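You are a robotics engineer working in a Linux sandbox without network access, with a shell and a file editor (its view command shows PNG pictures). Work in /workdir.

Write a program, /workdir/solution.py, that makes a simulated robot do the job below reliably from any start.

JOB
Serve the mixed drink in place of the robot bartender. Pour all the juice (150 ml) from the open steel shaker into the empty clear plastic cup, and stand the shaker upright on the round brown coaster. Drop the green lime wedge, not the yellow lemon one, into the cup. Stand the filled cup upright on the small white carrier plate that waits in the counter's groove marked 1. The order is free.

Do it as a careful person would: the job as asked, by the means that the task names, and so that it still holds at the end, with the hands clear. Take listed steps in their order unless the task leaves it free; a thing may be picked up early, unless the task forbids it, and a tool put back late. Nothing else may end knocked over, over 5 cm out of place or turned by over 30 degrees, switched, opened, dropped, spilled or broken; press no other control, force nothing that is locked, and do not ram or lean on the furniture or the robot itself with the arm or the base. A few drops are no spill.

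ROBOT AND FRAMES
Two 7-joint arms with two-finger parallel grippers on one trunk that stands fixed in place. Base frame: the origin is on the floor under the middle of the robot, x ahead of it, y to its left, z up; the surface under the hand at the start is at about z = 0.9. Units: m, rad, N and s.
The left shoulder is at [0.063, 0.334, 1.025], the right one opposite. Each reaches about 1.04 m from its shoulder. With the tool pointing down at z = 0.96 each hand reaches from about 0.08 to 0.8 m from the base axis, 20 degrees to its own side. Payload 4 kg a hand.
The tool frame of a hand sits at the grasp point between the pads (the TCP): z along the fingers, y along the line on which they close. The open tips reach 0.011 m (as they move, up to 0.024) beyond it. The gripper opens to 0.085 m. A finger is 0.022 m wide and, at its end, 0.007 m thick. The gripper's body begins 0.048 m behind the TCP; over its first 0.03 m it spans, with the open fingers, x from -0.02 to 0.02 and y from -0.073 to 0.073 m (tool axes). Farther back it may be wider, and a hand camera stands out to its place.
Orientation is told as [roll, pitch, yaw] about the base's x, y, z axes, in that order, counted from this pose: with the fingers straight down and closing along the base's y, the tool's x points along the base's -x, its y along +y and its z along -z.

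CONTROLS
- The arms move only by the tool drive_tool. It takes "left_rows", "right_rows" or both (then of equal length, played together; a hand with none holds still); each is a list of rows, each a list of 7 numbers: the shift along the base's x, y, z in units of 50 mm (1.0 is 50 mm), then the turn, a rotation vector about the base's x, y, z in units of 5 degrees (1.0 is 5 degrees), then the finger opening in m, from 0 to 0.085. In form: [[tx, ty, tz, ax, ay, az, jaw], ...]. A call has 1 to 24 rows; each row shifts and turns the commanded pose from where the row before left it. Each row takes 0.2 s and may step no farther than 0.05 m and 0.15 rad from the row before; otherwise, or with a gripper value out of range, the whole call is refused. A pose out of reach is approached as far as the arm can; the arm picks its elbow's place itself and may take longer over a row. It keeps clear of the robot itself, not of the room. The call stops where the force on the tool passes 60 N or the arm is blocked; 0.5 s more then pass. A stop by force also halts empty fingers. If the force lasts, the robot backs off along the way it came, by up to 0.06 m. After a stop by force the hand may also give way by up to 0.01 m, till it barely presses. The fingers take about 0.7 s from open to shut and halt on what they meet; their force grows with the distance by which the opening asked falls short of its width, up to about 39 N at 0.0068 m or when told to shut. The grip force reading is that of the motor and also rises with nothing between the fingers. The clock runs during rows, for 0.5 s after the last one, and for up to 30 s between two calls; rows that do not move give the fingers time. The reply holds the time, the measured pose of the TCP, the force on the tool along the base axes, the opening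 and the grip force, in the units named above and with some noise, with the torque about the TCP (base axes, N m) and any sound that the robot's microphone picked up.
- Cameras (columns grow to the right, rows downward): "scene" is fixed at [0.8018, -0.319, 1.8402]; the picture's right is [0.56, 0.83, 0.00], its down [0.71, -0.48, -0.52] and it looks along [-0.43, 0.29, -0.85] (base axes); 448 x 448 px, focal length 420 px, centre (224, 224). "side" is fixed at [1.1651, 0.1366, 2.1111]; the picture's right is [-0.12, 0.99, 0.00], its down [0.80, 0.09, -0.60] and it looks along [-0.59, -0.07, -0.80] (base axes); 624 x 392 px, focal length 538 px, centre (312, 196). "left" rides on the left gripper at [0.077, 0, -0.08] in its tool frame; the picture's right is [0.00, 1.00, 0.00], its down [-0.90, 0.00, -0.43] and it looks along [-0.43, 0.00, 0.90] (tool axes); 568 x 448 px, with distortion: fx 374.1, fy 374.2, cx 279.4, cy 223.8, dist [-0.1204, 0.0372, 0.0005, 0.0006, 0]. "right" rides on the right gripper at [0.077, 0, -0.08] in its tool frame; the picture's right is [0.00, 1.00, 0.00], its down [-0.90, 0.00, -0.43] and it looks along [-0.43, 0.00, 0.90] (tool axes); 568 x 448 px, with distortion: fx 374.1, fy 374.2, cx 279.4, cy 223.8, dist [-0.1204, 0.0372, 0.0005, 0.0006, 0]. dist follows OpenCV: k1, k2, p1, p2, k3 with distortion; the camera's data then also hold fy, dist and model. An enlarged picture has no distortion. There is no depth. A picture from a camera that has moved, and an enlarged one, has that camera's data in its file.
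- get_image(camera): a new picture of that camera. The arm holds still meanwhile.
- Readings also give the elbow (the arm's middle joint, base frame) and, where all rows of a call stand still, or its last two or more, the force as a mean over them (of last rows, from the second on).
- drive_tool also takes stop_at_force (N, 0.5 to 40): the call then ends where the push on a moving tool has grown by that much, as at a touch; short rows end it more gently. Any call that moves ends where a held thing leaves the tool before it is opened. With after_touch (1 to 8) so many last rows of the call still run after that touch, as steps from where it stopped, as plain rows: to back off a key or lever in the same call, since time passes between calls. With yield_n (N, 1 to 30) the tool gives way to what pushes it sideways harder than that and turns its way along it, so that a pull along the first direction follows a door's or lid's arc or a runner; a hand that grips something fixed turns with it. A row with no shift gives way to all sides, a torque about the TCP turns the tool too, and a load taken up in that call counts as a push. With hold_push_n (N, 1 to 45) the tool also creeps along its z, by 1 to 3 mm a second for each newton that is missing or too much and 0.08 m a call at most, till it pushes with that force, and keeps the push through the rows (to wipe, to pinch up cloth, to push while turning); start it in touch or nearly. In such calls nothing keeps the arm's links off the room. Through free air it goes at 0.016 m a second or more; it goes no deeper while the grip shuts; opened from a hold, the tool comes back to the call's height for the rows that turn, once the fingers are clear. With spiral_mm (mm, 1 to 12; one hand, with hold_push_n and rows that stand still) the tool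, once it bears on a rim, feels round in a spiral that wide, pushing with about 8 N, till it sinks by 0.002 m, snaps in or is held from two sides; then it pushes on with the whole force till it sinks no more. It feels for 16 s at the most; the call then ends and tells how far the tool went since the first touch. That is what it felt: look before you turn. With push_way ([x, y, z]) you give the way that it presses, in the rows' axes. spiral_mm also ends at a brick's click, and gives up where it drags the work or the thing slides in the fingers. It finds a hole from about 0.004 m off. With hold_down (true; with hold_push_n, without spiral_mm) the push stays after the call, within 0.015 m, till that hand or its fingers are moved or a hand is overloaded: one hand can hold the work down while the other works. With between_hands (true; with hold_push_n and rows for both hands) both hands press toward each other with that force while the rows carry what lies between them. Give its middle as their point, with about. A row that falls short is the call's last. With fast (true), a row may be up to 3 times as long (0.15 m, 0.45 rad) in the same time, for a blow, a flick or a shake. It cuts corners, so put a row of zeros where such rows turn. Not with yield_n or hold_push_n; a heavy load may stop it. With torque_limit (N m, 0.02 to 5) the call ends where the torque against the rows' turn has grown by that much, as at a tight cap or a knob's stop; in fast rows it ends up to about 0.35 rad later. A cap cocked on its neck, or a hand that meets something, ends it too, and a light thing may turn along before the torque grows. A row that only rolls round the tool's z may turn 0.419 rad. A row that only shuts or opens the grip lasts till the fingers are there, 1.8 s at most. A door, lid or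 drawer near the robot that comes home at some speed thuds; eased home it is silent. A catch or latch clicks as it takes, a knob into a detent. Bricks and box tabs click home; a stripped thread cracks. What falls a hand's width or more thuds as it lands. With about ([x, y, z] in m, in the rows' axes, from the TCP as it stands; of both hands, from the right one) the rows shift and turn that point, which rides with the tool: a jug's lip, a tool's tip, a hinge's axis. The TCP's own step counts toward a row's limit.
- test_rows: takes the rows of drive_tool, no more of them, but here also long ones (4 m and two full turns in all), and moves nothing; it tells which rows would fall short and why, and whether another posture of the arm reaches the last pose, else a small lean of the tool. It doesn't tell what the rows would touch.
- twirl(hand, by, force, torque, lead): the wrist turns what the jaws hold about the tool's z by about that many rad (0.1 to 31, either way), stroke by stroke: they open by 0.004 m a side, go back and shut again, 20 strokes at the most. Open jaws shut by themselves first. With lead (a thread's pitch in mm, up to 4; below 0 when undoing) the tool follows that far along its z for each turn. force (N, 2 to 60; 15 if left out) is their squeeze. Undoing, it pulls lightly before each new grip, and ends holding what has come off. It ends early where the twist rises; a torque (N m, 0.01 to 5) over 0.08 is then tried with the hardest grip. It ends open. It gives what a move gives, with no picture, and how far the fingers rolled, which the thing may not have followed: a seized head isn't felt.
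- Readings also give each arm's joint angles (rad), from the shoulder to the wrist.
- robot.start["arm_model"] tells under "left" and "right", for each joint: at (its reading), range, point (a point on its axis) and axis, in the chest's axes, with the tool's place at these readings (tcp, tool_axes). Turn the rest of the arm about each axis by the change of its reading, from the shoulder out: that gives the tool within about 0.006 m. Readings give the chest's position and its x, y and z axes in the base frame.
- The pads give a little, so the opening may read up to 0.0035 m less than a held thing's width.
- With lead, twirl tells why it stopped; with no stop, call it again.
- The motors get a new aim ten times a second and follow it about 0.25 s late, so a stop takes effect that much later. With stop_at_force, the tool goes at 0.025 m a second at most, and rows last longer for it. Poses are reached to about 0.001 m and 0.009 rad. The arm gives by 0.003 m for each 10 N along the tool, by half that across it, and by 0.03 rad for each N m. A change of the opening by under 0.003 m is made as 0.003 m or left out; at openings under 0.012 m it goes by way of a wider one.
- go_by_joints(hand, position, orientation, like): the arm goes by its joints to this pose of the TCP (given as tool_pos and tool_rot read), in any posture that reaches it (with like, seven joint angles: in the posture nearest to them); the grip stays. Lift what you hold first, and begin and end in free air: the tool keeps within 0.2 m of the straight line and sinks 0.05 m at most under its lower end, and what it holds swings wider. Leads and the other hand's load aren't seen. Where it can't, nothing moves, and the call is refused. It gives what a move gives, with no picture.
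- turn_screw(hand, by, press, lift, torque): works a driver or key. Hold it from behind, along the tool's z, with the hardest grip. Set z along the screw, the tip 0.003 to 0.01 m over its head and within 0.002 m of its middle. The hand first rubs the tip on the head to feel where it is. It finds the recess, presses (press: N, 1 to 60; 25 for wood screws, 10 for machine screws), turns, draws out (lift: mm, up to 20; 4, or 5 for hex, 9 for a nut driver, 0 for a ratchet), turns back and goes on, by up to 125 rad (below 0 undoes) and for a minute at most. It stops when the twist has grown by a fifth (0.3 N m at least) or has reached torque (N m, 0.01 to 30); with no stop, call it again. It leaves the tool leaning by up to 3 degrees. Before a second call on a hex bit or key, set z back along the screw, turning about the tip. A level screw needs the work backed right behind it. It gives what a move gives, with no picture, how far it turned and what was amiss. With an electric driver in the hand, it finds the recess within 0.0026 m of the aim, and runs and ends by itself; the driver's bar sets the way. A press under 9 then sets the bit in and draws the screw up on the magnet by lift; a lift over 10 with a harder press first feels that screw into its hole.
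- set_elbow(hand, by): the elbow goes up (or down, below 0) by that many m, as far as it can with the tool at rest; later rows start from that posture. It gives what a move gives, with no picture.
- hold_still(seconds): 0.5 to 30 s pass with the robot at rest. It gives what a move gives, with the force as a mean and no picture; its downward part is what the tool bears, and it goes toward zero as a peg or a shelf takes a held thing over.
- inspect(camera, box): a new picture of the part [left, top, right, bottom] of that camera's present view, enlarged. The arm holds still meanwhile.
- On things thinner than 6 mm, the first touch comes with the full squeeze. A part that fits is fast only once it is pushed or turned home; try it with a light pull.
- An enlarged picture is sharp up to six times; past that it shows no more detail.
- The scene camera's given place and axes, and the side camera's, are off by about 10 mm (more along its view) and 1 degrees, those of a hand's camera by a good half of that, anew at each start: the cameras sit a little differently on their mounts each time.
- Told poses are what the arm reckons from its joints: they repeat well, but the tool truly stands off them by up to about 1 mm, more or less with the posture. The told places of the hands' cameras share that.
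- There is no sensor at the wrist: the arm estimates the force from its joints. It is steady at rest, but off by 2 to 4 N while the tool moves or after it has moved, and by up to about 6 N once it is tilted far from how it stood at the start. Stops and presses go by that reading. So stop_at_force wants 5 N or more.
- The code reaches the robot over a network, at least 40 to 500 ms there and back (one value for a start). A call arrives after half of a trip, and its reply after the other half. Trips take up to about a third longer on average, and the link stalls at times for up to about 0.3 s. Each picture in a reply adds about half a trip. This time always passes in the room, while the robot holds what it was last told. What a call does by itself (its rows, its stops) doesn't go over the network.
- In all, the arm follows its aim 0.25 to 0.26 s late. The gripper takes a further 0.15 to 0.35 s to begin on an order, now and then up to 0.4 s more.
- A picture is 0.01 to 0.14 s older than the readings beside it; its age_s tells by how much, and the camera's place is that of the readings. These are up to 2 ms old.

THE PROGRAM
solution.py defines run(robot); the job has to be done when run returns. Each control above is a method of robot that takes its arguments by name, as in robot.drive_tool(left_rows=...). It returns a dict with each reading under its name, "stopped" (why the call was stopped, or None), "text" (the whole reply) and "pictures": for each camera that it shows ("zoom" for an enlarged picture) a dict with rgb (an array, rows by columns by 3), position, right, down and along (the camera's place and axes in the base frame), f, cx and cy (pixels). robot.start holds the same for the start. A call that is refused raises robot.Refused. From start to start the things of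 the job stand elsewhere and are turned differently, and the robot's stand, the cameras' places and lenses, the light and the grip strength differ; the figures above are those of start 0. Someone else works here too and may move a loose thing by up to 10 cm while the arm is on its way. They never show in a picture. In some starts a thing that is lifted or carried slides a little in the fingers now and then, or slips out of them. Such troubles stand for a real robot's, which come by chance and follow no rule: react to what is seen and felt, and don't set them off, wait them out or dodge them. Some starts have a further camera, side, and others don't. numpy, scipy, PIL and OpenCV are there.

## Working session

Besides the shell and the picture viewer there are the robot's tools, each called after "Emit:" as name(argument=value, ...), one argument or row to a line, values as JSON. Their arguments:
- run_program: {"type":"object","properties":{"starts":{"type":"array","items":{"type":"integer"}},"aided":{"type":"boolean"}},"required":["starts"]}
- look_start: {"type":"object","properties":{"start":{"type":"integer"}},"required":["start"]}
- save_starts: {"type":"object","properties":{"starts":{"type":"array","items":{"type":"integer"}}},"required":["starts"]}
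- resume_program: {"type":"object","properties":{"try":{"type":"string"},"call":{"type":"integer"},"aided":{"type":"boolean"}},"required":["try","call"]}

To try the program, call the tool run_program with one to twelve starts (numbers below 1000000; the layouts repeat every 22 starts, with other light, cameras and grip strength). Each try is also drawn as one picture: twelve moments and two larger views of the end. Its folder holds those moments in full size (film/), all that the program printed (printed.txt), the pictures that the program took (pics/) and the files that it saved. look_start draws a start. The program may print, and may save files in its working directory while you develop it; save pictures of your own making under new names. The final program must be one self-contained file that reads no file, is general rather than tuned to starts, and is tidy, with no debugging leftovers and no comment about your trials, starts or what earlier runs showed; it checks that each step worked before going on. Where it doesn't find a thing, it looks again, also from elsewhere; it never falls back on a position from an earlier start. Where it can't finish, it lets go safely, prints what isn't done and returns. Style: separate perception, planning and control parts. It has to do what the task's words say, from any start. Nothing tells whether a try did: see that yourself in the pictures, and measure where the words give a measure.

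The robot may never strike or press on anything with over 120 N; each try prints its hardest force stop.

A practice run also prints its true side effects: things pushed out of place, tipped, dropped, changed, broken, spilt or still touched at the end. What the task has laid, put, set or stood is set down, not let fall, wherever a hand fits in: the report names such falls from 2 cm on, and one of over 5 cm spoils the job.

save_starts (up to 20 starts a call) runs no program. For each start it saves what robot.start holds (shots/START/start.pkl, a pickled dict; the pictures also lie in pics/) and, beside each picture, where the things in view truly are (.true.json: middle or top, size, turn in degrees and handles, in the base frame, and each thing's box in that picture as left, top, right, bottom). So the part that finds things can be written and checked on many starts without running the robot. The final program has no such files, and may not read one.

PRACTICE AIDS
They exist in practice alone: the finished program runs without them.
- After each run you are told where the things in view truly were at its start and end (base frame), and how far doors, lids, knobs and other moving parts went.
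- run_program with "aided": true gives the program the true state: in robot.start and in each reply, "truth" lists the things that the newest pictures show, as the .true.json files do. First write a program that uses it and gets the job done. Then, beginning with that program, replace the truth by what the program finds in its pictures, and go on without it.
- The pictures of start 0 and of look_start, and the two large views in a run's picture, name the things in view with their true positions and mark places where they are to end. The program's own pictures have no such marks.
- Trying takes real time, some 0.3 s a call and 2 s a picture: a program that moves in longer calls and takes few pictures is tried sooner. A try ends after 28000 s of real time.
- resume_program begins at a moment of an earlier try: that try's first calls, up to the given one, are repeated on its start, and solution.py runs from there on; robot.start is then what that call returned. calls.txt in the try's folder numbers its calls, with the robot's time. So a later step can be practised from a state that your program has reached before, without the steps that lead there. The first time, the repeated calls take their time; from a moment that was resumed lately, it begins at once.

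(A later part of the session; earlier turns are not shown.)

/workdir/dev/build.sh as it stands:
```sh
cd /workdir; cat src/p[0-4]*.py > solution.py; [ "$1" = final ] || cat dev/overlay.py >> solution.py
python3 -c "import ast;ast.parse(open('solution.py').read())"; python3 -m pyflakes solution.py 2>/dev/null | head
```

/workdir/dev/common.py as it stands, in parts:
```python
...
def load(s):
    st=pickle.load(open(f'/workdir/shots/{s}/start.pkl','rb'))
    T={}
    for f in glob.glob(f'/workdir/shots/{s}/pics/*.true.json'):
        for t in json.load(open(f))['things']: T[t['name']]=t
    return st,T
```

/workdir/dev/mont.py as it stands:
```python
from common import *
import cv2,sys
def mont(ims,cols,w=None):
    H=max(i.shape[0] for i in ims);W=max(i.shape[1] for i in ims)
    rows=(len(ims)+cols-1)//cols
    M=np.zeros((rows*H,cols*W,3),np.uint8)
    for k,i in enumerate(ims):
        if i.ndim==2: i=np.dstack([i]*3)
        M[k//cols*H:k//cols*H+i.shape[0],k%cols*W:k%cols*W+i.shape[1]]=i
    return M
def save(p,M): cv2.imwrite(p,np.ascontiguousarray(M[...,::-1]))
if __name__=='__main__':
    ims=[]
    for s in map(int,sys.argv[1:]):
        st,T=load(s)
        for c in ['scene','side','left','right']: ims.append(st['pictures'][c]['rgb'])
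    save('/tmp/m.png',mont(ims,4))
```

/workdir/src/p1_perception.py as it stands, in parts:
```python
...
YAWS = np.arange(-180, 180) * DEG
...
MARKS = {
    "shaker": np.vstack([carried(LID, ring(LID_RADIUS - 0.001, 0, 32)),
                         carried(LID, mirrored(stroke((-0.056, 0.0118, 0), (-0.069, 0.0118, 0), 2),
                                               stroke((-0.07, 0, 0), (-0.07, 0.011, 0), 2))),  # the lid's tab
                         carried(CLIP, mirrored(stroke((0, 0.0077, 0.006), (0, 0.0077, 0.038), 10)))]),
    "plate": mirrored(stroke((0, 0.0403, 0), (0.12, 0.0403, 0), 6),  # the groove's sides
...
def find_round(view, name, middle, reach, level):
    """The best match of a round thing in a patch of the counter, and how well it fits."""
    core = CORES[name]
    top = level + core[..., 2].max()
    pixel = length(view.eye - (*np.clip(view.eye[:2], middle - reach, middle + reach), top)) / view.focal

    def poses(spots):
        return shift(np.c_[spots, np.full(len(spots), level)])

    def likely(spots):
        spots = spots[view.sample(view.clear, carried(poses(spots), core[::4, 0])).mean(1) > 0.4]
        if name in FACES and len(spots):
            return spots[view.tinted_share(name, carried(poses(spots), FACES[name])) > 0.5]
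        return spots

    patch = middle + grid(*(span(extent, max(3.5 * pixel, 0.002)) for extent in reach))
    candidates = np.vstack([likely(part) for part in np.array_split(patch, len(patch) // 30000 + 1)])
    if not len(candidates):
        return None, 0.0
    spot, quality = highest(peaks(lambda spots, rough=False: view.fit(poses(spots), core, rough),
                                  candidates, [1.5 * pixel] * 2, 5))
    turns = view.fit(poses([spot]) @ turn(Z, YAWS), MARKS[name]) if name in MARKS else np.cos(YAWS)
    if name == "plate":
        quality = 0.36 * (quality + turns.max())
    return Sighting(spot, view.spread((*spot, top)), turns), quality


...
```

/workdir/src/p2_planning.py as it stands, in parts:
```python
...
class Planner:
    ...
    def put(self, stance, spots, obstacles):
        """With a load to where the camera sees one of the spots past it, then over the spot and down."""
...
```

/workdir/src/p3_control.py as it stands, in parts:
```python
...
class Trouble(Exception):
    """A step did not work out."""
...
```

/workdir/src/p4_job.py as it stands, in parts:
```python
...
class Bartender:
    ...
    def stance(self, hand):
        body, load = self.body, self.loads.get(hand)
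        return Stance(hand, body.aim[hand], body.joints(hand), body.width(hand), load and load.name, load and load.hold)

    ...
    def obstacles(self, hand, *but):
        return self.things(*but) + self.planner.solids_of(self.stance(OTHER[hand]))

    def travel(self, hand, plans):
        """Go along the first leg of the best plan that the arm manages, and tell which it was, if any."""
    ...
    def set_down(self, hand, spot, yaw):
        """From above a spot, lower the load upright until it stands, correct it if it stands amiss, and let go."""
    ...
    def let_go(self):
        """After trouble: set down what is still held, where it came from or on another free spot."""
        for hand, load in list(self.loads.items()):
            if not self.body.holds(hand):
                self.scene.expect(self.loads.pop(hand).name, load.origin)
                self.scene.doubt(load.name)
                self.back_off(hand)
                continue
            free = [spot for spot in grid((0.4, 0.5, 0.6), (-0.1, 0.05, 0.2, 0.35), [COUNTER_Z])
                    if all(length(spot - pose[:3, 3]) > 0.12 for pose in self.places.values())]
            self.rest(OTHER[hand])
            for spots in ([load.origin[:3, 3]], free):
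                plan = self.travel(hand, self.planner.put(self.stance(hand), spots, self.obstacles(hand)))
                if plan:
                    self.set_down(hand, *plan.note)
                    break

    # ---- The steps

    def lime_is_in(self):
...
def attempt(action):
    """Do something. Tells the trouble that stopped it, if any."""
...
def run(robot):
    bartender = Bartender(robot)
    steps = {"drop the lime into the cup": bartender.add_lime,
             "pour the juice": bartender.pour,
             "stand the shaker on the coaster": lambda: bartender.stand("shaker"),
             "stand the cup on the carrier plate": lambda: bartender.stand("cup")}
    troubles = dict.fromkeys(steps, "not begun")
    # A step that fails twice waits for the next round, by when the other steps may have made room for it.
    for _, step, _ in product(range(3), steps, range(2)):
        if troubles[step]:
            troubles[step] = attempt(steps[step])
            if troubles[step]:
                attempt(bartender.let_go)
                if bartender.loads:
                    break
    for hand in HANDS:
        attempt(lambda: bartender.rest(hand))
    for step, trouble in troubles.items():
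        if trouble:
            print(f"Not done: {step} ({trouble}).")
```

View /workdir/start0/pics/000_side.png

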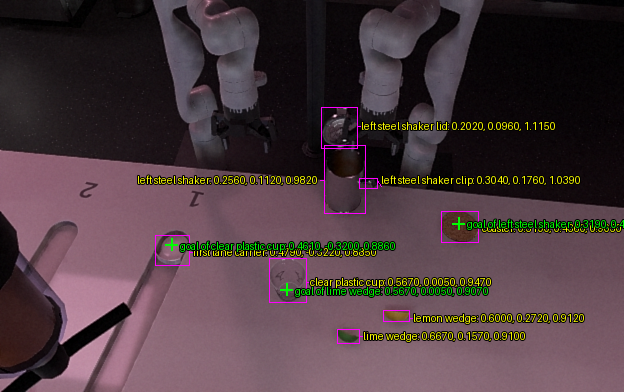

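```bash
cd /workdir; grep -v " note " runs/015_start16/out.txt | cut -c1-150; ls runs/015_start16; cat dev/data.py
```

```text
0 travel right rest/survey/add_lime 12 [0.1, 0.1]
1 test rest/survey every row is in reach
2 travel left survey/add_lime 42 [0.0, 0.1]
5 travel left survey/add_lime 41 [0.0, 0.1]
8 travel left rest/survey/add_lime 12 [0.0, 0.0]
10 travel right survey/add_lime 32 [0.1, 0.1]
13 travel right survey/add_lime 46 [0.0, 0.0]
16 travel right rest/survey/add_lime 12 [0.1, 0.1]
20 travel left examine/take/add_lime 32 [0.6, 0.7]
24 travel left close_in/pick/take/add_lime 3 [0.3, 1.0]
32 travel left close_in/add_lime 36 [0.1, 0.1]
39 JUMP lime [ 0.349 -0.099  0.908] 74 2.6 2 err [5.2 1.3] -5
39 travel left examine/take/pour 55 [0.0, 0.0]
42 travel left examine/take/pour 62 [0.1, 0.1]
45 travel left examine/take/pour 31 [0.1, 0.1]
48 travel left examine/take/pour 32 [0.2, 0.5]
52 travel left close_in/pick/take/pour 3 [1.5, 2.2]
61 held shaker slide 0 swing -1 tilt 2 err [ 2. -0.  2.] true tilt 1 0.0048
61 travel left close_in/pour 8 [0.4, 0.5]
64 held shaker slide 3 swing 0 tilt 54 err [ 2. -0. -1.] true tilt 54 0.0048
64 travel right watch_cup/close_in/pour 9 [0.1, 0.2]
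69 held shaker slide 2 swing 4 tilt 52 err [1. 0. 2.] true tilt 52 0.0048
71 held shaker slide 1 swing 4 tilt 65 err [ 0. -0.  2.] true tilt 64 0.0048
74 held shaker slide 2 swing 4 tilt 73 err [1. 0. 1.] true tilt 73 0.0048
77 held shaker slide 1 swing 5 tilt 83 err [ 0. -1.  1.] true tilt 82 0.0048
80 held shaker slide 1 swing 4 tilt 92 err [ 1. -0.  2.] true tilt 91 0.0048
82 held shaker slide 1 swing 4 tilt 105 err [ 1.  0. -2.] true tilt 104 0.0043
85 travel right rest/close_in/stand 12 [0.1, 0.1]
87 travel left close_in/stand 25 [0.3, 0.4]
91 held shaker slide -2 swing 5 tilt 2 err [1. 1. 1.] true tilt 3 0.0043
93 held shaker slide -1 swing 5 tilt 1 err [2. 2. 4.] true tilt 1 0.0043
95 stop stopped in row 11 (left hand): the force on the tool changed by as muc
96 held shaker slide 0 swing 4 tilt 0 err [2. 2. 4.] true tilt 2 0.0043
98 travel left back_off/set_down/stand 67 [0.1, 0.1]
100 travel left examine/stand 34 [0.0, 0.1]
103 travel left rest/examine/take/stand 12 [0.3, 0.3]
105 travel right examine/take/stand 67 [0.1, 0.1]
108 travel right examine/take/stand 64 [0.2, 0.3]
112 travel right examine/take/stand 64 [0.0, 0.0]
115 travel right close_in/pick/take/stand 3 [0.4, 0.4]
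123 held cup slide 2 swing 1 tilt 2 err [ 0.  1. -2.] true tilt 2 0.0055
123 travel right close_in/stand 34 [0.3, 0.3]
126 held cup slide 1 swing 1 tilt 0 err [ 1.  1. -2.] true tilt 1 0.0055
128 held cup slide 1 swing 1 tilt 1 err [ 1.  1. -1.] true tilt 1 0.0055
130 stop stopped in row 13 (right hand): the force on the tool changed by as mu
131 held cup slide 2 swing 1 tilt 1 err [ 1.  2. -2.] true tilt 1 0.0055
133 travel right back_off/set_down/stand 72 [0.0, 0.0]
135 travel right examine/stand 60 [0.0, 0.0]
138 JUMP cup [ 0.411 -0.319  0.886] -7 1.4 2 err [1.3 0.1] -7
138 travel right examine/stand 59 [0.1, 0.2]
141 travel right rest 12 [0.3, 0.3]
144 real 420 cpu 26
calls.txt
film
film.png
log.pkl
out.txt
pics
printed.txt
solution.py
import pickle,glob,numpy as np,cv2,sys,time
np.set_printoptions(precision=3,suppress=True,linewidth=200)
import os; exec(os.environ.get("V",""))
for f in ('p0_shapes','p1_perception','p2_planning'):
    try: exec(compile(open(f'/workdir/src/{f}.py').read(),f,'exec'))
    except FileNotFoundError: pass
from mont import mont,save
NAMES={'shaker':'left steel shaker','cup':'clear plastic cup','coaster':'coaster','lime':'lime wedge','lemon':'lemon wedge','plate':'first lane plate'}
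def true_pose(n,T):
    t=T[NAMES[n]]
    if n=='plate': return shift(t['top'])@turn(Z,-0.13)
    P=shift([*t['centre'][:2],t['foot_top_z'][0]])@turn(Z,(0 if n=='cup' else t['yaw']+(90 if n=='shaker' else 0))*DEG)
    return P@shift(-0.006*X) if n=='shaker' else P
RUNS={}
for f in sorted(glob.glob('/workdir/runs/01[123]_start*/log.pkl')): RUNS[int(f.split('start')[1].split('/')[0])]=f
def log(s): return pickle.load(open(RUNS[s],'rb'))
def bright(im,g=0.7): return (255*(im/255.)**g).astype(np.uint8)
_PL={}
def models(s):
    if s not in _PL: _PL[s]=Planner(pickle.load(open(f'/workdir/shots/{s}/start.pkl','rb')))
    return _PL[s]
MOUNT=pickle.load(open('/workdir/dev/mount.pkl','rb'))
def view_of(s,e,own_load=True):
    h=e['camera']; v=View(e['picture'],MOUNT.get((s,h))); sc=[]
    for k,st in e['stances'].items():
        st=Stance(*st)
        if st.load=='shaker': st=st._replace(hold=st.hold)
        sc+=finger_solids(st.pose,st.jaw)+(solids(st.load,st.pose@st.hold) if st.load and own_load else []) if k==h else models(s).solids_of(st)
    return v.past(sc)
def draw(v,items,g=.7):
    im=bright(np.clip(v.rgb,0,255),g); im=(im*(0.6+0.4*v.clear[...,None])).astype(np.uint8)
    for P,o,c in items:
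        for p in v.pixels(carried(P,o.mean(1))).round().astype(int): cv2.circle(im,tuple(p.tolist()),1,c,-1)
    return im
```

```bash
cd /workdir; python3 - <<'E'
import re
def sub(f,a,b):
    s=open(f).read(); assert s.count(a)==1,(f,a,s.count(a)); open(f,'w').write(s.replace(a,b))
sub('src/p1_perception.py','if name in MARKS else np.cos(YAWS)','if name in MARKS else np.zeros_like(YAWS)')
sub('src/p4_job.py','''            if troubles[step]:
                attempt(bartender.let_go)
                if bartender.loads:
                    break
''','''            if troubles[step] and all(attempt(bartender.let_go) for _ in range(3)):
                break
''')
sub('src/p4_job.py','''            for spots in ([load.origin[:3, 3]], free):
                plan = self.travel(hand, self.planner.put(self.stance(hand), spots, self.obstacles(hand)))
                if plan:
                    self.set_down(hand, *plan.note)
                    break
''','''            for spots in ([load.origin[:3, 3]], free):
                plan = self.travel(hand, self.planner.put(self.stance(hand), spots, self.obstacles(hand)))
                if plan:
                    self.set_down(hand, *plan.note)
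                    break
            else:
                raise Trouble(f"there is no place to set the {load.name} down")
''')
E
sh dev/build.sh
```

```text
(no output)
```

Emit:
run_program(
  starts=[4,5,9,14,18,0,1,2,3,6,7,8],
  aided=true,
)

```text
start 4: the program ran to its end; ended at 343 s after 173 calls; force stops 0; side effects: none; picture: runs/016_start4/film.png
truly, at the start (base frame, m): left steel shaker middle [0.496, 0.07, 0.982], turned 158.0 degrees; clear plastic cup middle [0.415, -0.077, 0.947], turned -157.0 degrees; coaster middle [0.592, 0.389, 0.903], turned -161.0 degrees; lime wedge middle [0.62, 0.14, 0.91], turned 120.0 degrees; first lane plate top [0.411, -0.319, 0.886], turned -90.0 degrees; left steel shaker lid middle [0.474, 0.018, 1.115], turned to 95.0 degrees (shut 0.0, open 105.0); left steel shaker clip middle [0.478, 0.147, 1.039], turned to 50.0 degrees (shut 0.0, open 50.0); first lane carrier middle [0.429, -0.322, 0.885], slid to 0.9 (shut 0.0, open 0.9)
truly, at the end (base frame, m): left steel shaker middle [0.592, 0.389, 0.988], turned 110.0 degrees; clear plastic cup middle [0.412, -0.321, 0.933], turned -178.0 degrees; coaster middle [0.592, 0.389, 0.903], turned -161.0 degrees; lime wedge middle [0.408, -0.326, 0.897], turned 142.0 degrees; first lane plate top [0.411, -0.319, 0.886], turned -90.0 degrees; left steel shaker lid middle [0.54, 0.369, 1.121], turned to 94.6 degrees (shut 0.0, open 105.0); left steel shaker clip middle [0.637, 0.455, 1.045], turned to 50.0 degrees (shut 0.0, open 50.0)
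truly, parts that move: left steel shaker lid turns from 0 (shut) to 105 (open) degrees: 95 at the start, 94.6 to 95.1 on the way, 94.6 at the end; left steel shaker clip turns from 0 (shut) to 50 (open) degrees: 50 at the start, 50 to 50 on the way, 50 at the end; first lane carrier slides from 0 (shut) to 900 (open) mm: 900 at the start, 900 to 900 on the way, 900 at the end
20 JUMP lemon [0.685 0.081 0.9  ] 43 9.7 2 
26 JUMP lemon [0.69  0.102 0.9  ] 89 2.2 2 err [-1.9  1.7] 179
34 NOWAY left close_in/add_lime
34 TROUBLE the left arm has no clear way to the cup
64 JUMP lime [ 0.412 -0.079  0.908] -16 2.5 2 err [-0.3  5.3] -179

start 5: the program ran to its end; ended at 439 s after 239 calls; force stops 0; side effects: none; picture: runs/016_start5/film.png
truly, at the start (base frame, m): left steel shaker middle [0.423, 0.107, 0.982], turned -95.0 degrees; clear plastic cup middle [0.4, -0.155, 0.947], turned -90.0 degrees; coaster middle [0.602, 0.392, 0.903], turned -2.0 degrees; lime wedge middle [0.441, 0.002, 0.91], turned 120.0 degrees; first lane plate top [0.461, -0.27, 0.886], turned -90.0 degrees; left steel shaker lid middle [0.479, 0.102, 1.115], turned to 95.0 degrees (shut 0.0, open 105.0); left steel shaker clip middle [0.354, 0.067, 1.039], turned to 50.0 degrees (shut 0.0, open 50.0); first lane carrier middle [0.479, -0.272, 0.885], slid to 0.9 (shut 0.0, open 0.9); lemon wedge middle [0.6, 0.045, 0.912], turned -90.0 degrees
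truly, at the end (base frame, m): left steel shaker middle [0.605, 0.394, 0.988], turned -31.0 degrees; clear plastic cup middle [0.461, -0.269, 0.933], turned -88.0 degrees; coaster middle [0.602, 0.393, 0.903], turned -2.0 degrees; lime wedge middle [0.448, -0.267, 0.912], turned 82.0 degrees; first lane plate top [0.461, -0.27, 0.886], turned -90.0 degrees; left steel shaker lid middle [0.634, 0.441, 1.121], turned to 94.3 degrees (shut 0.0, open 105.0)
truly, parts that move: left steel shaker lid turns from 0 (shut) to 105 (open) degrees: 95 at the start, 94.2 to 95 on the way, 94.3 at the end; left steel shaker clip turns from 0 (shut) to 50 (open) degrees: 50 at the start, 50 to 50 on the way, 50 at the end; first lane carrier slides from 0 (shut) to 900 (open) mm: 900 at the start, 899.8 to 900 on the way, 899.8 at the end
31 STOP stopped in row 4 (right hand): the held thing left the tool; the comma
31 TROUBLE the right arm was stopped: stopped in row 4 (right hand): the held thing left the tool; the commanded pose is now the measured one
31 DOUBT lime let_go
65 STOP stopped in row 3 (right hand): the held thing left the tool; the comma
65 TROUBLE the right arm was stopped: stopped in row 3 (right hand): the held thing left the tool; the commanded pose is now the measured one
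65 DOUBT lime let_go
121 DOUBT coaster close_in/stand
195 STOP stopped in row 3 (right hand): the held thing left the tool; the comma
195 TROUBLE the right arm was stopped: stopped in row 3 (right hand): the held thing left the tool; the commanded pose is now the measured one
195 DOUBT lime let_go
219 JUMP lime [0.44  0.016 0.9  ] -72 9.4 1 err [ 1.4 14. ] 179

start 9: the program ran to its end; ended at 88 s after 40 calls; force stops 0; side effects: none; picture: runs/016_start9/film.png
truly, at the start (base frame, m): left steel shaker middle [0.354, 0.26, 0.982], turned -14.0 degrees; clear plastic cup middle [0.373, -0.012, 0.947], turned 45.0 degrees; coaster middle [0.29, 0.495, 0.903], turned -138.0 degrees; lime wedge middle [0.605, 0.036, 0.91], turned 104.0 degrees; first lane plate top [0.461, -0.27, 0.886], turned -90.0 degrees; left steel shaker lid middle [0.368, 0.315, 1.115], turned to 95.0 degrees (shut 0.0, open 105.0); left steel shaker clip middle [0.384, 0.187, 1.039], turned to 50.0 degrees (shut 0.0, open 50.0); lemon wedge middle [0.6, 0.28, 0.912], turned -90.0 degrees; first lane carrier middle [0.479, -0.272, 0.885], slid to 0.9 (shut 0.0, open 0.9)
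truly, at the end (base frame, m): left steel shaker middle [0.354, 0.26, 0.982], turned -14.0 degrees; clear plastic cup middle [0.373, -0.013, 0.947], turned 44.0 degrees; coaster middle [0.29, 0.495, 0.903], turned -138.0 degrees; lime wedge middle [0.367, 0.001, 0.92], turned 25.0 degrees; first lane plate top [0.461, -0.27, 0.886], turned -90.0 degrees; left steel shaker lid middle [0.368, 0.315, 1.115], turned to 95.0 degrees (shut 0.0, open 105.0)
truly, parts that move: left steel shaker lid turns from 0 (shut) to 105 (open) degrees: 95 at the start, 95 to 95 on the way, 95 at the end; left steel shaker clip turns from 0 (shut) to 50 (open) degrees: 50 at the start, 50 to 50 on the way, 50 at the end; first lane carrier slides from 0 (shut) to 900 (open) mm: 900 at the start, 900 to 900 on the way, 900 at the end
38 JUMP lime [ 0.37  -0.004  0.908] 24 2.6 2 err [ 2.7 -5.4] -1
38 TROUBLE neither hand can take the shaker from where it is
38 TROUBLE neither hand can take the shaker from where it is
38 TROUBLE the juice is not poured yet
38 TROUBLE the juice is not poured yet
38 TROUBLE the juice is not poured yet
38 TROUBLE the juice is not poured yet
38 TROUBLE neither hand can take the shaker from where it is
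38 TROUBLE neither hand can take the shaker from where it is
38 TROUBLE the juice is not poured yet
38 TROUBLE the juice is not poured yet
38 TROUBLE the juice is not poured yet
38 TROUBLE the juice is not poured yet
38 TROUBLE neither hand can take the shaker from where it is
38 TROUBLE neither hand can take the shaker from where it is
38 TROUBLE the juice is not poured yet
38 TROUBLE the juice is not poured yet
38 TROUBLE the juice is not poured yet
38 TROUBLE the juice is not poured yet
Not done: pour the juice (neither hand can take the shaker from where it is).
Not done: stand the shaker on the coaster (the juice is not poured yet).
Not done: stand the cup on the carrier plate (the juice is not poured yet).

start 14: the program ran to its end; ended at 287 s after 147 calls; force stops 0; side effects: none; picture: runs/016_start14/film.png
truly, at the start (base frame, m): left steel shaker middle [0.469, 0.09, 0.982], turned -124.0 degrees; clear plastic cup middle [0.381, -0.102, 0.947], turned 171.0 degrees; coaster middle [0.684, 0.421, 0.903], turned 24.0 degrees; lime wedge middle [0.525, -0.044, 0.91], turned 143.0 degrees; first lane plate top [0.511, -0.32, 0.886], turned -90.0 degrees; left steel shaker clip middle [0.389, 0.087, 1.039], turned to 50.0 degrees (shut 0.0, open 50.0); left steel shaker lid middle [0.516, 0.059, 1.115], turned to 95.0 degrees (shut 0.0, open 105.0); first lane carrier middle [0.529, -0.322, 0.885], slid to 0.9 (shut 0.0, open 0.9)
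truly, at the end (base frame, m): left steel shaker middle [0.683, 0.417, 0.988], turned -131.0 degrees; clear plastic cup middle [0.509, -0.319, 0.933], turned 136.0 degrees; coaster middle [0.685, 0.421, 0.903], turned 24.0 degrees; lime wedge middle [0.508, -0.317, 0.897], turned 44.0 degrees; first lane plate top [0.512, -0.32, 0.886], turned -90.0 degrees; left steel shaker clip middle [0.604, 0.424, 1.045], turned to 50.0 degrees (shut 0.0, open 50.0)
truly, parts that move: left steel shaker clip turns from 0 (shut) to 50 (open) degrees: 50 at the start, 50 to 50 on the way, 50 at the end; left steel shaker lid turns from 0 (shut) to 105 (open) degrees: 95 at the start, 95 to 95.6 on the way, 95.2 at the end; first lane carrier slides from 0 (shut) to 900 (open) mm: 900 at the start, 898.9 to 900 on the way, 898.9 at the end
39 JUMP lime [ 0.367 -0.102  0.908] -76 2.5 2 err [4.5 2. ] -175

start 18: the program ran to its end; ended at 281 s after 173 calls; force stops 0; side effects: none; picture: runs/016_start18/film.png
truly, at the start (base frame, m): left steel shaker middle [0.48, 0.234, 0.982], turned -71.0 degrees; clear plastic cup middle [0.577, -0.094, 0.947], turned -105.0 degrees; coaster middle [0.283, 0.445, 0.903], turned 142.0 degrees; lime wedge middle [0.498, 0.062, 0.91], turned 122.0 degrees; first lane plate top [0.461, -0.32, 0.886], turned -90.0 degrees; left steel shaker clip middle [0.434, 0.169, 1.039], turned to 50.0 degrees (shut 0.0, open 50.0); left steel shaker lid middle [0.534, 0.252, 1.115], turned to 95.0 degrees (shut 0.0, open 105.0); first lane carrier middle [0.479, -0.322, 0.885], slid to 0.9 (shut 0.0, open 0.9); lemon wedge middle [0.6, 0.22, 0.912], turned -90.0 degrees
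truly, at the end (base frame, m): left steel shaker middle [0.279, 0.445, 0.988], turned 109.0 degrees; clear plastic cup middle [0.46, -0.319, 0.933], turned -75.0 degrees; coaster middle [0.282, 0.444, 0.903], turned 143.0 degrees; lime wedge middle [0.461, -0.317, 0.897], turned -9.0 degrees; first lane plate top [0.461, -0.32, 0.886], turned -90.0 degrees; left steel shaker clip middle [0.325, 0.51, 1.045], turned to 50.0 degrees (shut 0.0, open 50.0); left steel shaker lid middle [0.226, 0.427, 1.121], turned to 94.8 degrees (shut 0.0, open 105.0)
truly, parts that move: left steel shaker clip turns from 0 (shut) to 50 (open) degrees: 50 at the start, 50 to 50 on the way, 50 at the end; left steel shaker lid turns from 0 (shut) to 105 (open) degrees: 95 at the start, 94.8 to 95 on the way, 94.8 at the end; first lane carrier slides from 0 (shut) to 900 (open) mm: 900 at the start, 899.7 to 900 on the way, 899.7 at the end
20 JUMP lemon [0.598 0.225 0.9  ] 111 7.7 2 err [-2.4  5.1] -159
27 JUMP lemon [0.593 0.211 0.9  ] 88 4.9 3 err [-7.4 -8.7] 178
39 STOP stopped in row 3 (right hand): the held thing left the tool; the comma
39 TROUBLE the right arm was stopped: stopped in row 3 (right hand): the held thing left the tool; the commanded pose is now the measured one
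39 DOUBT lime let_go
63 JUMP lime [ 0.574 -0.088  0.908] -42 7.1 1 err [ 6.4 11. ] -13

start 0: the program ran to its end; ended at 259 s after 137 calls; force stops 0; side effects: none; picture: runs/016_start0/film.png
truly, at the start (base frame, m): left steel shaker middle [0.256, 0.112, 0.982], turned 107.0 degrees; clear plastic cup middle [0.567, 0.005, 0.947], turned -84.0 degrees; coaster middle [0.319, 0.436, 0.903], turned 161.0 degrees; lime wedge middle [0.667, 0.157, 0.91], turned -105.0 degrees; first lane plate top [0.461, -0.32, 0.886], turned -90.0 degrees; left steel shaker clip middle [0.304, 0.176, 1.039], turned to 50.0 degrees (shut 0.0, open 50.0); left steel shaker lid middle [0.202, 0.096, 1.115], turned to 95.0 degrees (shut 0.0, open 105.0); first lane carrier middle [0.479, -0.322, 0.885], slid to 0.9 (shut 0.0, open 0.9); lemon wedge middle [0.6, 0.272, 0.912], turned -90.0 degrees
truly, at the end (base frame, m): left steel shaker middle [0.315, 0.433, 0.988], turned 172.0 degrees; clear plastic cup middle [0.463, -0.319, 0.933], turned -142.0 degrees; coaster middle [0.32, 0.436, 0.903], turned 161.0 degrees; lime wedge middle [0.465, -0.323, 0.897], turned -146.0 degrees; first lane plate top [0.463, -0.32, 0.886], turned -90.0 degrees; left steel shaker clip middle [0.278, 0.503, 1.045], turned to 50.0 degrees (shut 0.0, open 50.0); left steel shaker lid middle [0.307, 0.377, 1.121], turned to 95.0 degrees (shut 0.0, open 105.0)
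truly, parts that move: left steel shaker clip turns from 0 (shut) to 50 (open) degrees: 50 at the start, 50 to 50 on the way, 50 at the end; left steel shaker lid turns from 0 (shut) to 105 (open) degrees: 95 at the start, 94.9 to 95.2 on the way, 95 at the end; first lane carrier slides from 0 (shut) to 900 (open) mm: 900 at the start, 898.3 to 900 on the way, 898.3 at the end
38 JUMP lime [0.579 0.001 0.908] 57 2.8 2 err [-5.2  2.4] 172

start 1: the program ran to its end; ended at 245 s after 143 calls; force stops 0; side effects: none; picture: runs/016_start1/film.png
truly, at the start (base frame, m): left steel shaker middle [0.483, 0.134, 0.982], turned -142.0 degrees; clear plastic cup middle [0.383, -0.033, 0.947], turned 101.0 degrees; coaster middle [0.406, 0.376, 0.903], turned 174.0 degrees; lime wedge middle [0.609, -0.047, 0.91], turned 176.0 degrees; first lane plate top [0.461, -0.27, 0.886], turned -90.0 degrees; left steel shaker clip middle [0.407, 0.158, 1.039], turned to 50.0 degrees (shut 0.0, open 50.0); left steel shaker lid middle [0.518, 0.09, 1.115], turned to 95.0 degrees (shut 0.0, open 105.0); first lane carrier middle [0.479, -0.272, 0.885], slid to 0.9 (shut 0.0, open 0.9)
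truly, at the end (base frame, m): left steel shaker middle [0.405, 0.372, 0.988], turned 150.0 degrees; clear plastic cup middle [0.459, -0.269, 0.933], turned 61.0 degrees; coaster middle [0.407, 0.375, 0.903], turned 173.0 degrees; lime wedge middle [0.449, -0.263, 0.907], turned 61.0 degrees; first lane plate top [0.464, -0.27, 0.886], turned -90.0 degrees; left steel shaker clip middle [0.397, 0.451, 1.045], turned to 50.0 degrees (shut 0.0, open 50.0); left steel shaker lid middle [0.376, 0.323, 1.121], turned to 94.9 degrees (shut 0.0, open 105.0)
truly, parts that move: left steel shaker clip turns from 0 (shut) to 50 (open) degrees: 50 at the start, 50 to 50 on the way, 50 at the end; left steel shaker lid turns from 0 (shut) to 105 (open) degrees: 95 at the start, 94.8 to 95.1 on the way, 94.9 at the end; first lane carrier slides from 0 (shut) to 900 (open) mm: 900 at the start, 897.2 to 900 on the way, 897.3 at the end
26 JUMP lemon [0.706 0.136 0.9  ] -112 5.4 4 err [ -8.2 -14.3] -22
29 JUMP lemon [0.706 0.131 0.9  ] -129 5.4 4 err [ -8.1 -18.9] -39
44 JUMP lime [ 0.376 -0.036  0.908] -68 2.6 2 err [ 5.6 -0.2] -174
55 JUMP lemon [0.708 0.137 0.9  ] -118 7.1 2 err [ -6.3 -13.5] -28
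58 JUMP lemon [0.709 0.152 0.9  ] -73 7.1 2 err [-4.6  1.6] 17

start 2: the program ran to its end; ended at 247 s after 144 calls; force stops 0; side effects: none; picture: runs/016_start2/film.png
truly, at the start (base frame, m): left steel shaker middle [0.373, 0.29, 0.982], turned -154.0 degrees; clear plastic cup middle [0.45, -0.125, 0.947], turned -90.0 degrees; coaster middle [0.603, 0.388, 0.903], turned -10.0 degrees; lime wedge middle [0.405, -0.029, 0.91], turned -78.0 degrees; first lane plate top [0.511, -0.27, 0.886], turned -90.0 degrees; left steel shaker lid middle [0.397, 0.239, 1.115], turned to 95.0 degrees (shut 0.0, open 105.0); left steel shaker clip middle [0.303, 0.328, 1.039], turned to 50.0 degrees (shut 0.0, open 50.0); first lane carrier middle [0.529, -0.272, 0.885], slid to 0.9 (shut 0.0, open 0.9); lemon wedge middle [0.65, 0.075, 0.912], turned -90.0 degrees
truly, at the end (base frame, m): left steel shaker middle [0.605, 0.386, 0.988], turned -154.0 degrees; clear plastic cup middle [0.512, -0.271, 0.933], turned -107.0 degrees; coaster middle [0.603, 0.388, 0.903], turned -10.0 degrees; lime wedge middle [0.518, -0.281, 0.907], turned -158.0 degrees; first lane plate top [0.513, -0.27, 0.886], turned -90.0 degrees
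truly, parts that move: left steel shaker lid turns from 0 (shut) to 105 (open) degrees: 95 at the start, 95 to 95.2 on the way, 95.2 at the end; left steel shaker clip turns from 0 (shut) to 50 (open) degrees: 50 at the start, 50 to 50 on the way, 50 at the end; first lane carrier slides from 0 (shut) to 900 (open) mm: 900 at the start, 898.4 to 900 on the way, 898.4 at the end
20 JUMP shaker [0.371 0.296 0.9  ] -63 1.8 3 err [0.6 0.8] 1
26 MOVED cup [0.45, -0.125, 0.947] [0.536, -0.095, 0.947] -90.0 -86.0
34 JUMP cup [ 0.535 -0.095  0.9  ] 0 1.0 1 err [-0.6  0.3] 0
41 JUMP lime [ 0.54  -0.1    0.908] 43 2.6 2 err [-5.1  4.2] 178

start 3: the program ran to its end; ended at 69 s after 41 calls; force stops 0; side effects: none; picture: runs/016_start3/film.png
truly, at the start (base frame, m): left steel shaker middle [0.537, 0.393, 0.982], turned 160.0 degrees; clear plastic cup middle [0.535, 0.046, 0.947], turned 104.0 degrees; coaster middle [0.699, 0.512, 0.903], turned 35.0 degrees; lime wedge middle [0.375, 0.165, 0.91], turned -69.0 degrees; first lane plate top [0.511, -0.27, 0.886], turned -90.0 degrees; left steel shaker lid middle [0.517, 0.34, 1.115], turned to 95.0 degrees (shut 0.0, open 105.0); left steel shaker clip middle [0.516, 0.469, 1.039], turned to 50.0 degrees (shut 0.0, open 50.0); first lane carrier middle [0.529, -0.272, 0.885], slid to 0.9 (shut 0.0, open 0.9)
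truly, at the end (base frame, m): left steel shaker middle [0.537, 0.393, 0.982], turned 160.0 degrees; clear plastic cup middle [0.535, 0.048, 0.947], turned 105.0 degrees; coaster middle [0.699, 0.512, 0.903], turned 35.0 degrees; lime wedge middle [0.546, 0.058, 0.917], turned -59.0 degrees; first lane plate top [0.511, -0.27, 0.886], turned -90.0 degrees; left steel shaker clip middle [0.516, 0.469, 1.039], turned to 50.0 degrees (shut 0.0, open 50.0); left steel shaker lid middle [0.517, 0.34, 1.115], turned to 95.0 degrees (shut 0.0, open 105.0)
truly, parts that move: left steel shaker lid turns from 0 (shut) to 105 (open) degrees: 95 at the start, 95 to 95 on the way, 95 at the end; left steel shaker clip turns from 0 (shut) to 50 (open) degrees: 50 at the start, 50 to 50 on the way, 50 at the end; first lane carrier slides from 0 (shut) to 900 (open) mm: 900 at the start, 900 to 900 on the way, 900 at the end
29 STOP stopped in row 1 (left hand): the held thing left the tool; the comman
39 JUMP lime [0.541 0.056 0.908] -55 2.5 2 err [-5.3 -2. ] 4
39 TROUBLE neither hand can take the shaker from where it is
39 TROUBLE neither hand can take the shaker from where it is
39 TROUBLE the juice is not poured yet
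39 TROUBLE the juice is not poured yet
39 TROUBLE the juice is not poured yet
39 TROUBLE the juice is not poured yet
39 TROUBLE neither hand can take the shaker from where it is
39 TROUBLE neither hand can take the shaker from where it is
39 TROUBLE the juice is not poured yet
39 TROUBLE the juice is not poured yet
39 TROUBLE the juice is not poured yet
39 TROUBLE the juice is not poured yet
39 TROUBLE neither hand can take the shaker from where it is
39 TROUBLE neither hand can take the shaker from where it is
39 TROUBLE the juice is not poured yet
39 TROUBLE the juice is not poured yet
39 TROUBLE the juice is not poured yet
39 TROUBLE the juice is not poured yet
Not done: pour the juice (neither hand can take the shaker from where it is).
Not done: stand the shaker on the coaster (the juice is not poured yet).
Not done: stand the cup on the carrier plate (the juice is not poured yet).

start 6: the program ran to its end; ended at 282 s after 155 calls; force stops 0; side effects: none; picture: runs/016_start6/film.png
truly, at the start (base frame, m): left steel shaker middle [0.495, -0.014, 0.982], turned -17.0 degrees; clear plastic cup middle [0.407, -0.157, 0.947], turned 171.0 degrees; coaster middle [0.585, 0.218, 0.903], turned 140.0 degrees; lime wedge middle [0.668, -0.041, 0.91], turned 180.0 degrees; first lane plate top [0.511, -0.37, 0.886], turned -90.0 degrees; left steel shaker lid middle [0.511, 0.04, 1.115], turned to 95.0 degrees (shut 0.0, open 105.0); left steel shaker clip middle [0.52, -0.089, 1.039], turned to 50.0 degrees (shut 0.0, open 50.0); first lane carrier middle [0.529, -0.372, 0.885], slid to 0.9 (shut 0.0, open 0.9)
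truly, at the end (base frame, m): left steel shaker middle [0.588, 0.213, 0.988], turned -151.0 degrees; clear plastic cup middle [0.51, -0.377, 0.933], turned 101.0 degrees; coaster middle [0.584, 0.217, 0.903], turned 140.0 degrees; lime wedge middle [0.499, -0.377, 0.899], turned 85.0 degrees; first lane plate top [0.516, -0.37, 0.886], turned -90.0 degrees
truly, parts that move: left steel shaker lid turns from 0 (shut) to 105 (open) degrees: 95 at the start, 94.8 to 95 on the way, 94.9 at the end; left steel shaker clip turns from 0 (shut) to 50 (open) degrees: 50 at the start, 50 to 50 on the way, 50 at the end; first lane carrier slides from 0 (shut) to 900 (open) mm: 900 at the start, 895 to 900 on the way, 895.1 at the end
38 JUMP lime [ 0.402 -0.167  0.908] -8 2.6 2 err [0.9 5.6] -178

start 7: the program ran to its end; ended at 249 s after 139 calls; force stops 0; side effects: none; picture: runs/016_start7/film.png
truly, at the start (base frame, m): left steel shaker middle [0.355, 0.227, 0.982], turned -63.0 degrees; clear plastic cup middle [0.295, -0.066, 0.947], turned 11.0 degrees; coaster middle [0.459, 0.439, 0.903], turned 104.0 degrees; lime wedge middle [0.6, 0.05, 0.91], turned -57.0 degrees; first lane plate top [0.461, -0.32, 0.886], turned -90.0 degrees; left steel shaker lid middle [0.405, 0.253, 1.115], turned to 95.0 degrees (shut 0.0, open 105.0); left steel shaker clip middle [0.318, 0.157, 1.039], turned to 50.0 degrees (shut 0.0, open 50.0); first lane carrier middle [0.479, -0.322, 0.885], slid to 0.9 (shut 0.0, open 0.9); lemon wedge middle [0.6, 0.138, 0.912], turned -90.0 degrees
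truly, at the end (base frame, m): left steel shaker middle [0.46, 0.436, 0.988], turned -149.0 degrees; clear plastic cup middle [0.46, -0.32, 0.933], turned -47.0 degrees; coaster middle [0.459, 0.438, 0.903], turned 104.0 degrees; lime wedge middle [0.467, -0.317, 0.897], turned -67.0 degrees; first lane plate top [0.463, -0.32, 0.886], turned -90.0 degrees; left steel shaker clip middle [0.387, 0.467, 1.045], turned to 50.0 degrees (shut 0.0, open 50.0)
truly, parts that move: left steel shaker lid turns from 0 (shut) to 105 (open) degrees: 95 at the start, 95 to 95.6 on the way, 95.6 at the end; left steel shaker clip turns from 0 (shut) to 50 (open) degrees: 50 at the start, 50 to 50 on the way, 50 at the end; first lane carrier slides from 0 (shut) to 900 (open) mm: 900 at the start, 898.2 to 900 on the way, 898.3 at the end

start 8: the program ran to its end; ended at 398 s after 194 calls; force stops 0; side effects: none; picture: runs/016_start8/film.png
truly, at the start (base frame, m): left steel shaker middle [0.218, 0.055, 0.982], turned -73.0 degrees; clear plastic cup middle [0.241, -0.11, 0.947], turned -12.0 degrees; coaster middle [0.449, 0.215, 0.903], turned 12.0 degrees; lime wedge middle [0.347, -0.027, 0.91], turned -153.0 degrees; first lane plate top [0.411, -0.319, 0.886], turned -90.0 degrees; left steel shaker lid middle [0.272, 0.071, 1.115], turned to 95.0 degrees (shut 0.0, open 105.0); left steel shaker clip middle [0.17, -0.009, 1.039], turned to 50.0 degrees (shut 0.0, open 50.0); lemon wedge middle [0.409, 0.1, 0.912], turned -90.0 degrees; first lane carrier middle [0.429, -0.322, 0.885], slid to 0.9 (shut 0.0, open 0.9)
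truly, at the end (base frame, m): left steel shaker middle [0.441, 0.213, 0.988], turned 90.0 degrees; clear plastic cup middle [0.412, -0.32, 0.933], turned -30.0 degrees; coaster middle [0.451, 0.215, 0.903], turned 13.0 degrees; lime wedge middle [0.409, -0.317, 0.897], turned 56.0 degrees; first lane plate top [0.411, -0.32, 0.886], turned -90.0 degrees
truly, parts that move: left steel shaker lid turns from 0 (shut) to 105 (open) degrees: 95 at the start, 95 to 100.3 on the way, 100.3 at the end; left steel shaker clip turns from 0 (shut) to 50 (open) degrees: 50 at the start, 50 to 50 on the way, 50 at the end; first lane carrier slides from 0 (shut) to 900 (open) mm: 900 at the start, 899.7 to 900 on the way, 899.7 at the end
21 JUMP shaker [0.215 0.051 0.9  ] 13 2.8 2 err [ 3.2 -2.1] -4
24 JUMP lemon [0.404 0.086 0.9  ] -97 6.6 3 err [ -5.  -14.4] -7
40 JUMP lime [ 0.231 -0.102  0.908] 54 2.6 2 err [4.5 0.3] -7
49 JUMP lemon [0.41  0.096 0.9  ] -91 3.9 3 err [ 1.5 -3.6] -1
65 STOP stopped in row 8 (left hand): the held thing left the tool; the comman
65 TROUBLE the left arm was stopped: stopped in row 8 (left hand): the held thing left the tool; the commanded pose is now the measured one
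65 DOUBT shaker let_go
87 JUMP shaker [0.22  0.097 0.9  ] 41 5.5 1 err [-0.1 -4.6] 4
```

```bash
cd /workdir; sed -n 1,400p runs/016_start8/out.txt | awk '$1>=49 && $1<=125' | grep -v "note \(lemon\|coaster\|plate\|cup\)" | cut -c1-150; sed -n 58,70p runs/016_start8/calls.txt | cut -c1-250
```

```text
49 JUMP lemon [0.41  0.096 0.9  ] -91 3.9 3 err [ 1.5 -3.6] -1
49 travel left examine/take/pour 30 [0.1, 0.1]
52 note shaker [0.214 0.051 0.9  ] 18 1.7 4 err [ 1.8 -2.3] 1
52 travel left examine/take/pour 23 [0.4, 1.7]
55 note shaker [0.214 0.052 0.9  ] 18 1.9 4 err [ 1.7 -1.7] 1
55 travel left close_in/pick/take/pour 3 [1.2, 2.5]
58 note shaker [0.214 0.052 0.9  ] 17 1.3 4 err [ 1.5 -1.1] 0
63 held shaker slide 27 swing 1 tilt 2 err [ 1.  1. -1.] true tilt 2 0.0048
63 travel left close_in/pour 7 [0.6, 0.9]
65 STOP stopped in row 8 (left hand): the held thing left the tool; the comman
65 TROUBLE the left arm was stopped: stopped in row 8 (left hand): the held thing left the tool; the commanded pose is now the measured one
65 DOUBT shaker let_go
67 travel left back_off/let_go 50 [0.2, 0.2]
69 travel left survey/take/pour 40 [0.0, 0.1]
72 travel left survey/take/pour 43 [0.0, 0.0]
75 travel left rest/survey/take/pour 12 [0.0, 0.0]
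77 travel right survey/take/pour 19 [0.2, 0.2]
80 travel right survey/take/pour 34 [0.1, 0.1]
83 travel right rest/survey/take/pour 1 [0.8]
87 JUMP shaker [0.22  0.097 0.9  ] 41 5.5 1 err [-0.1 -4.6] 4
87 note shaker [0.22  0.099 0.9  ] 38 1.8 2 err [ 0.2 -2.8] 1
87 travel left examine/take/pour 16 [0.5, 1.0]
91 travel left examine/take/pour 49 [0.2, 0.2]
94 travel left examine/take/pour 4 [1.4, 1.5]
97 note shaker [0.221 0.099 0.9  ] 38 1.9 3 err [ 1.  -2.1] 1
97 travel left examine/take/pour 20 [1.1, 1.1]
101 note shaker [0.222 0.1   0.9  ] 38 1.9 4 err [ 1.7 -1.3] 1
101 travel left close_in/pick/take/pour 3 [1.3, 3.1]
105 note shaker [0.221 0.1   0.9  ] 38 1.3 4 err [ 1.1 -1.1] 1
110 held shaker slide 4 swing 0 tilt 1 err [ 1.  0. -2.] true tilt 1 0.0048
110 travel left close_in/pour 8 [0.3, 0.5]
113 held shaker slide 3 swing 0 tilt 55 err [-0.  1. -2.] true tilt 55 0.0048
113 travel right watch_cup/close_in/pour 9 [0.4, 0.6]
118 held shaker slide 5 swing 1 tilt 55 err [-0.  0. -4.] true tilt 55 0.0048
120 held shaker slide 4 swing 1 tilt 68 err [-0.  0. -2.] true tilt 68 0.0048
123 held shaker slide 6 swing 1 tilt 76 err [ 0.  0. -4.] true tilt 76 0.0048
58 122.6 s get_image
59 125.6 s drive_tool
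60 129.1 s drive_tool
61 131.0 s drive_tool
62 133.4 s drive_tool
63 133.8 s get_image
64 134.9 s test_rows
65 137.3 s drive_tool
66 138.8 s drive_tool
67 141.3 s drive_tool
68 141.8 s test_rows
69 143.7 s drive_tool
70 144.3 s test_rows
```

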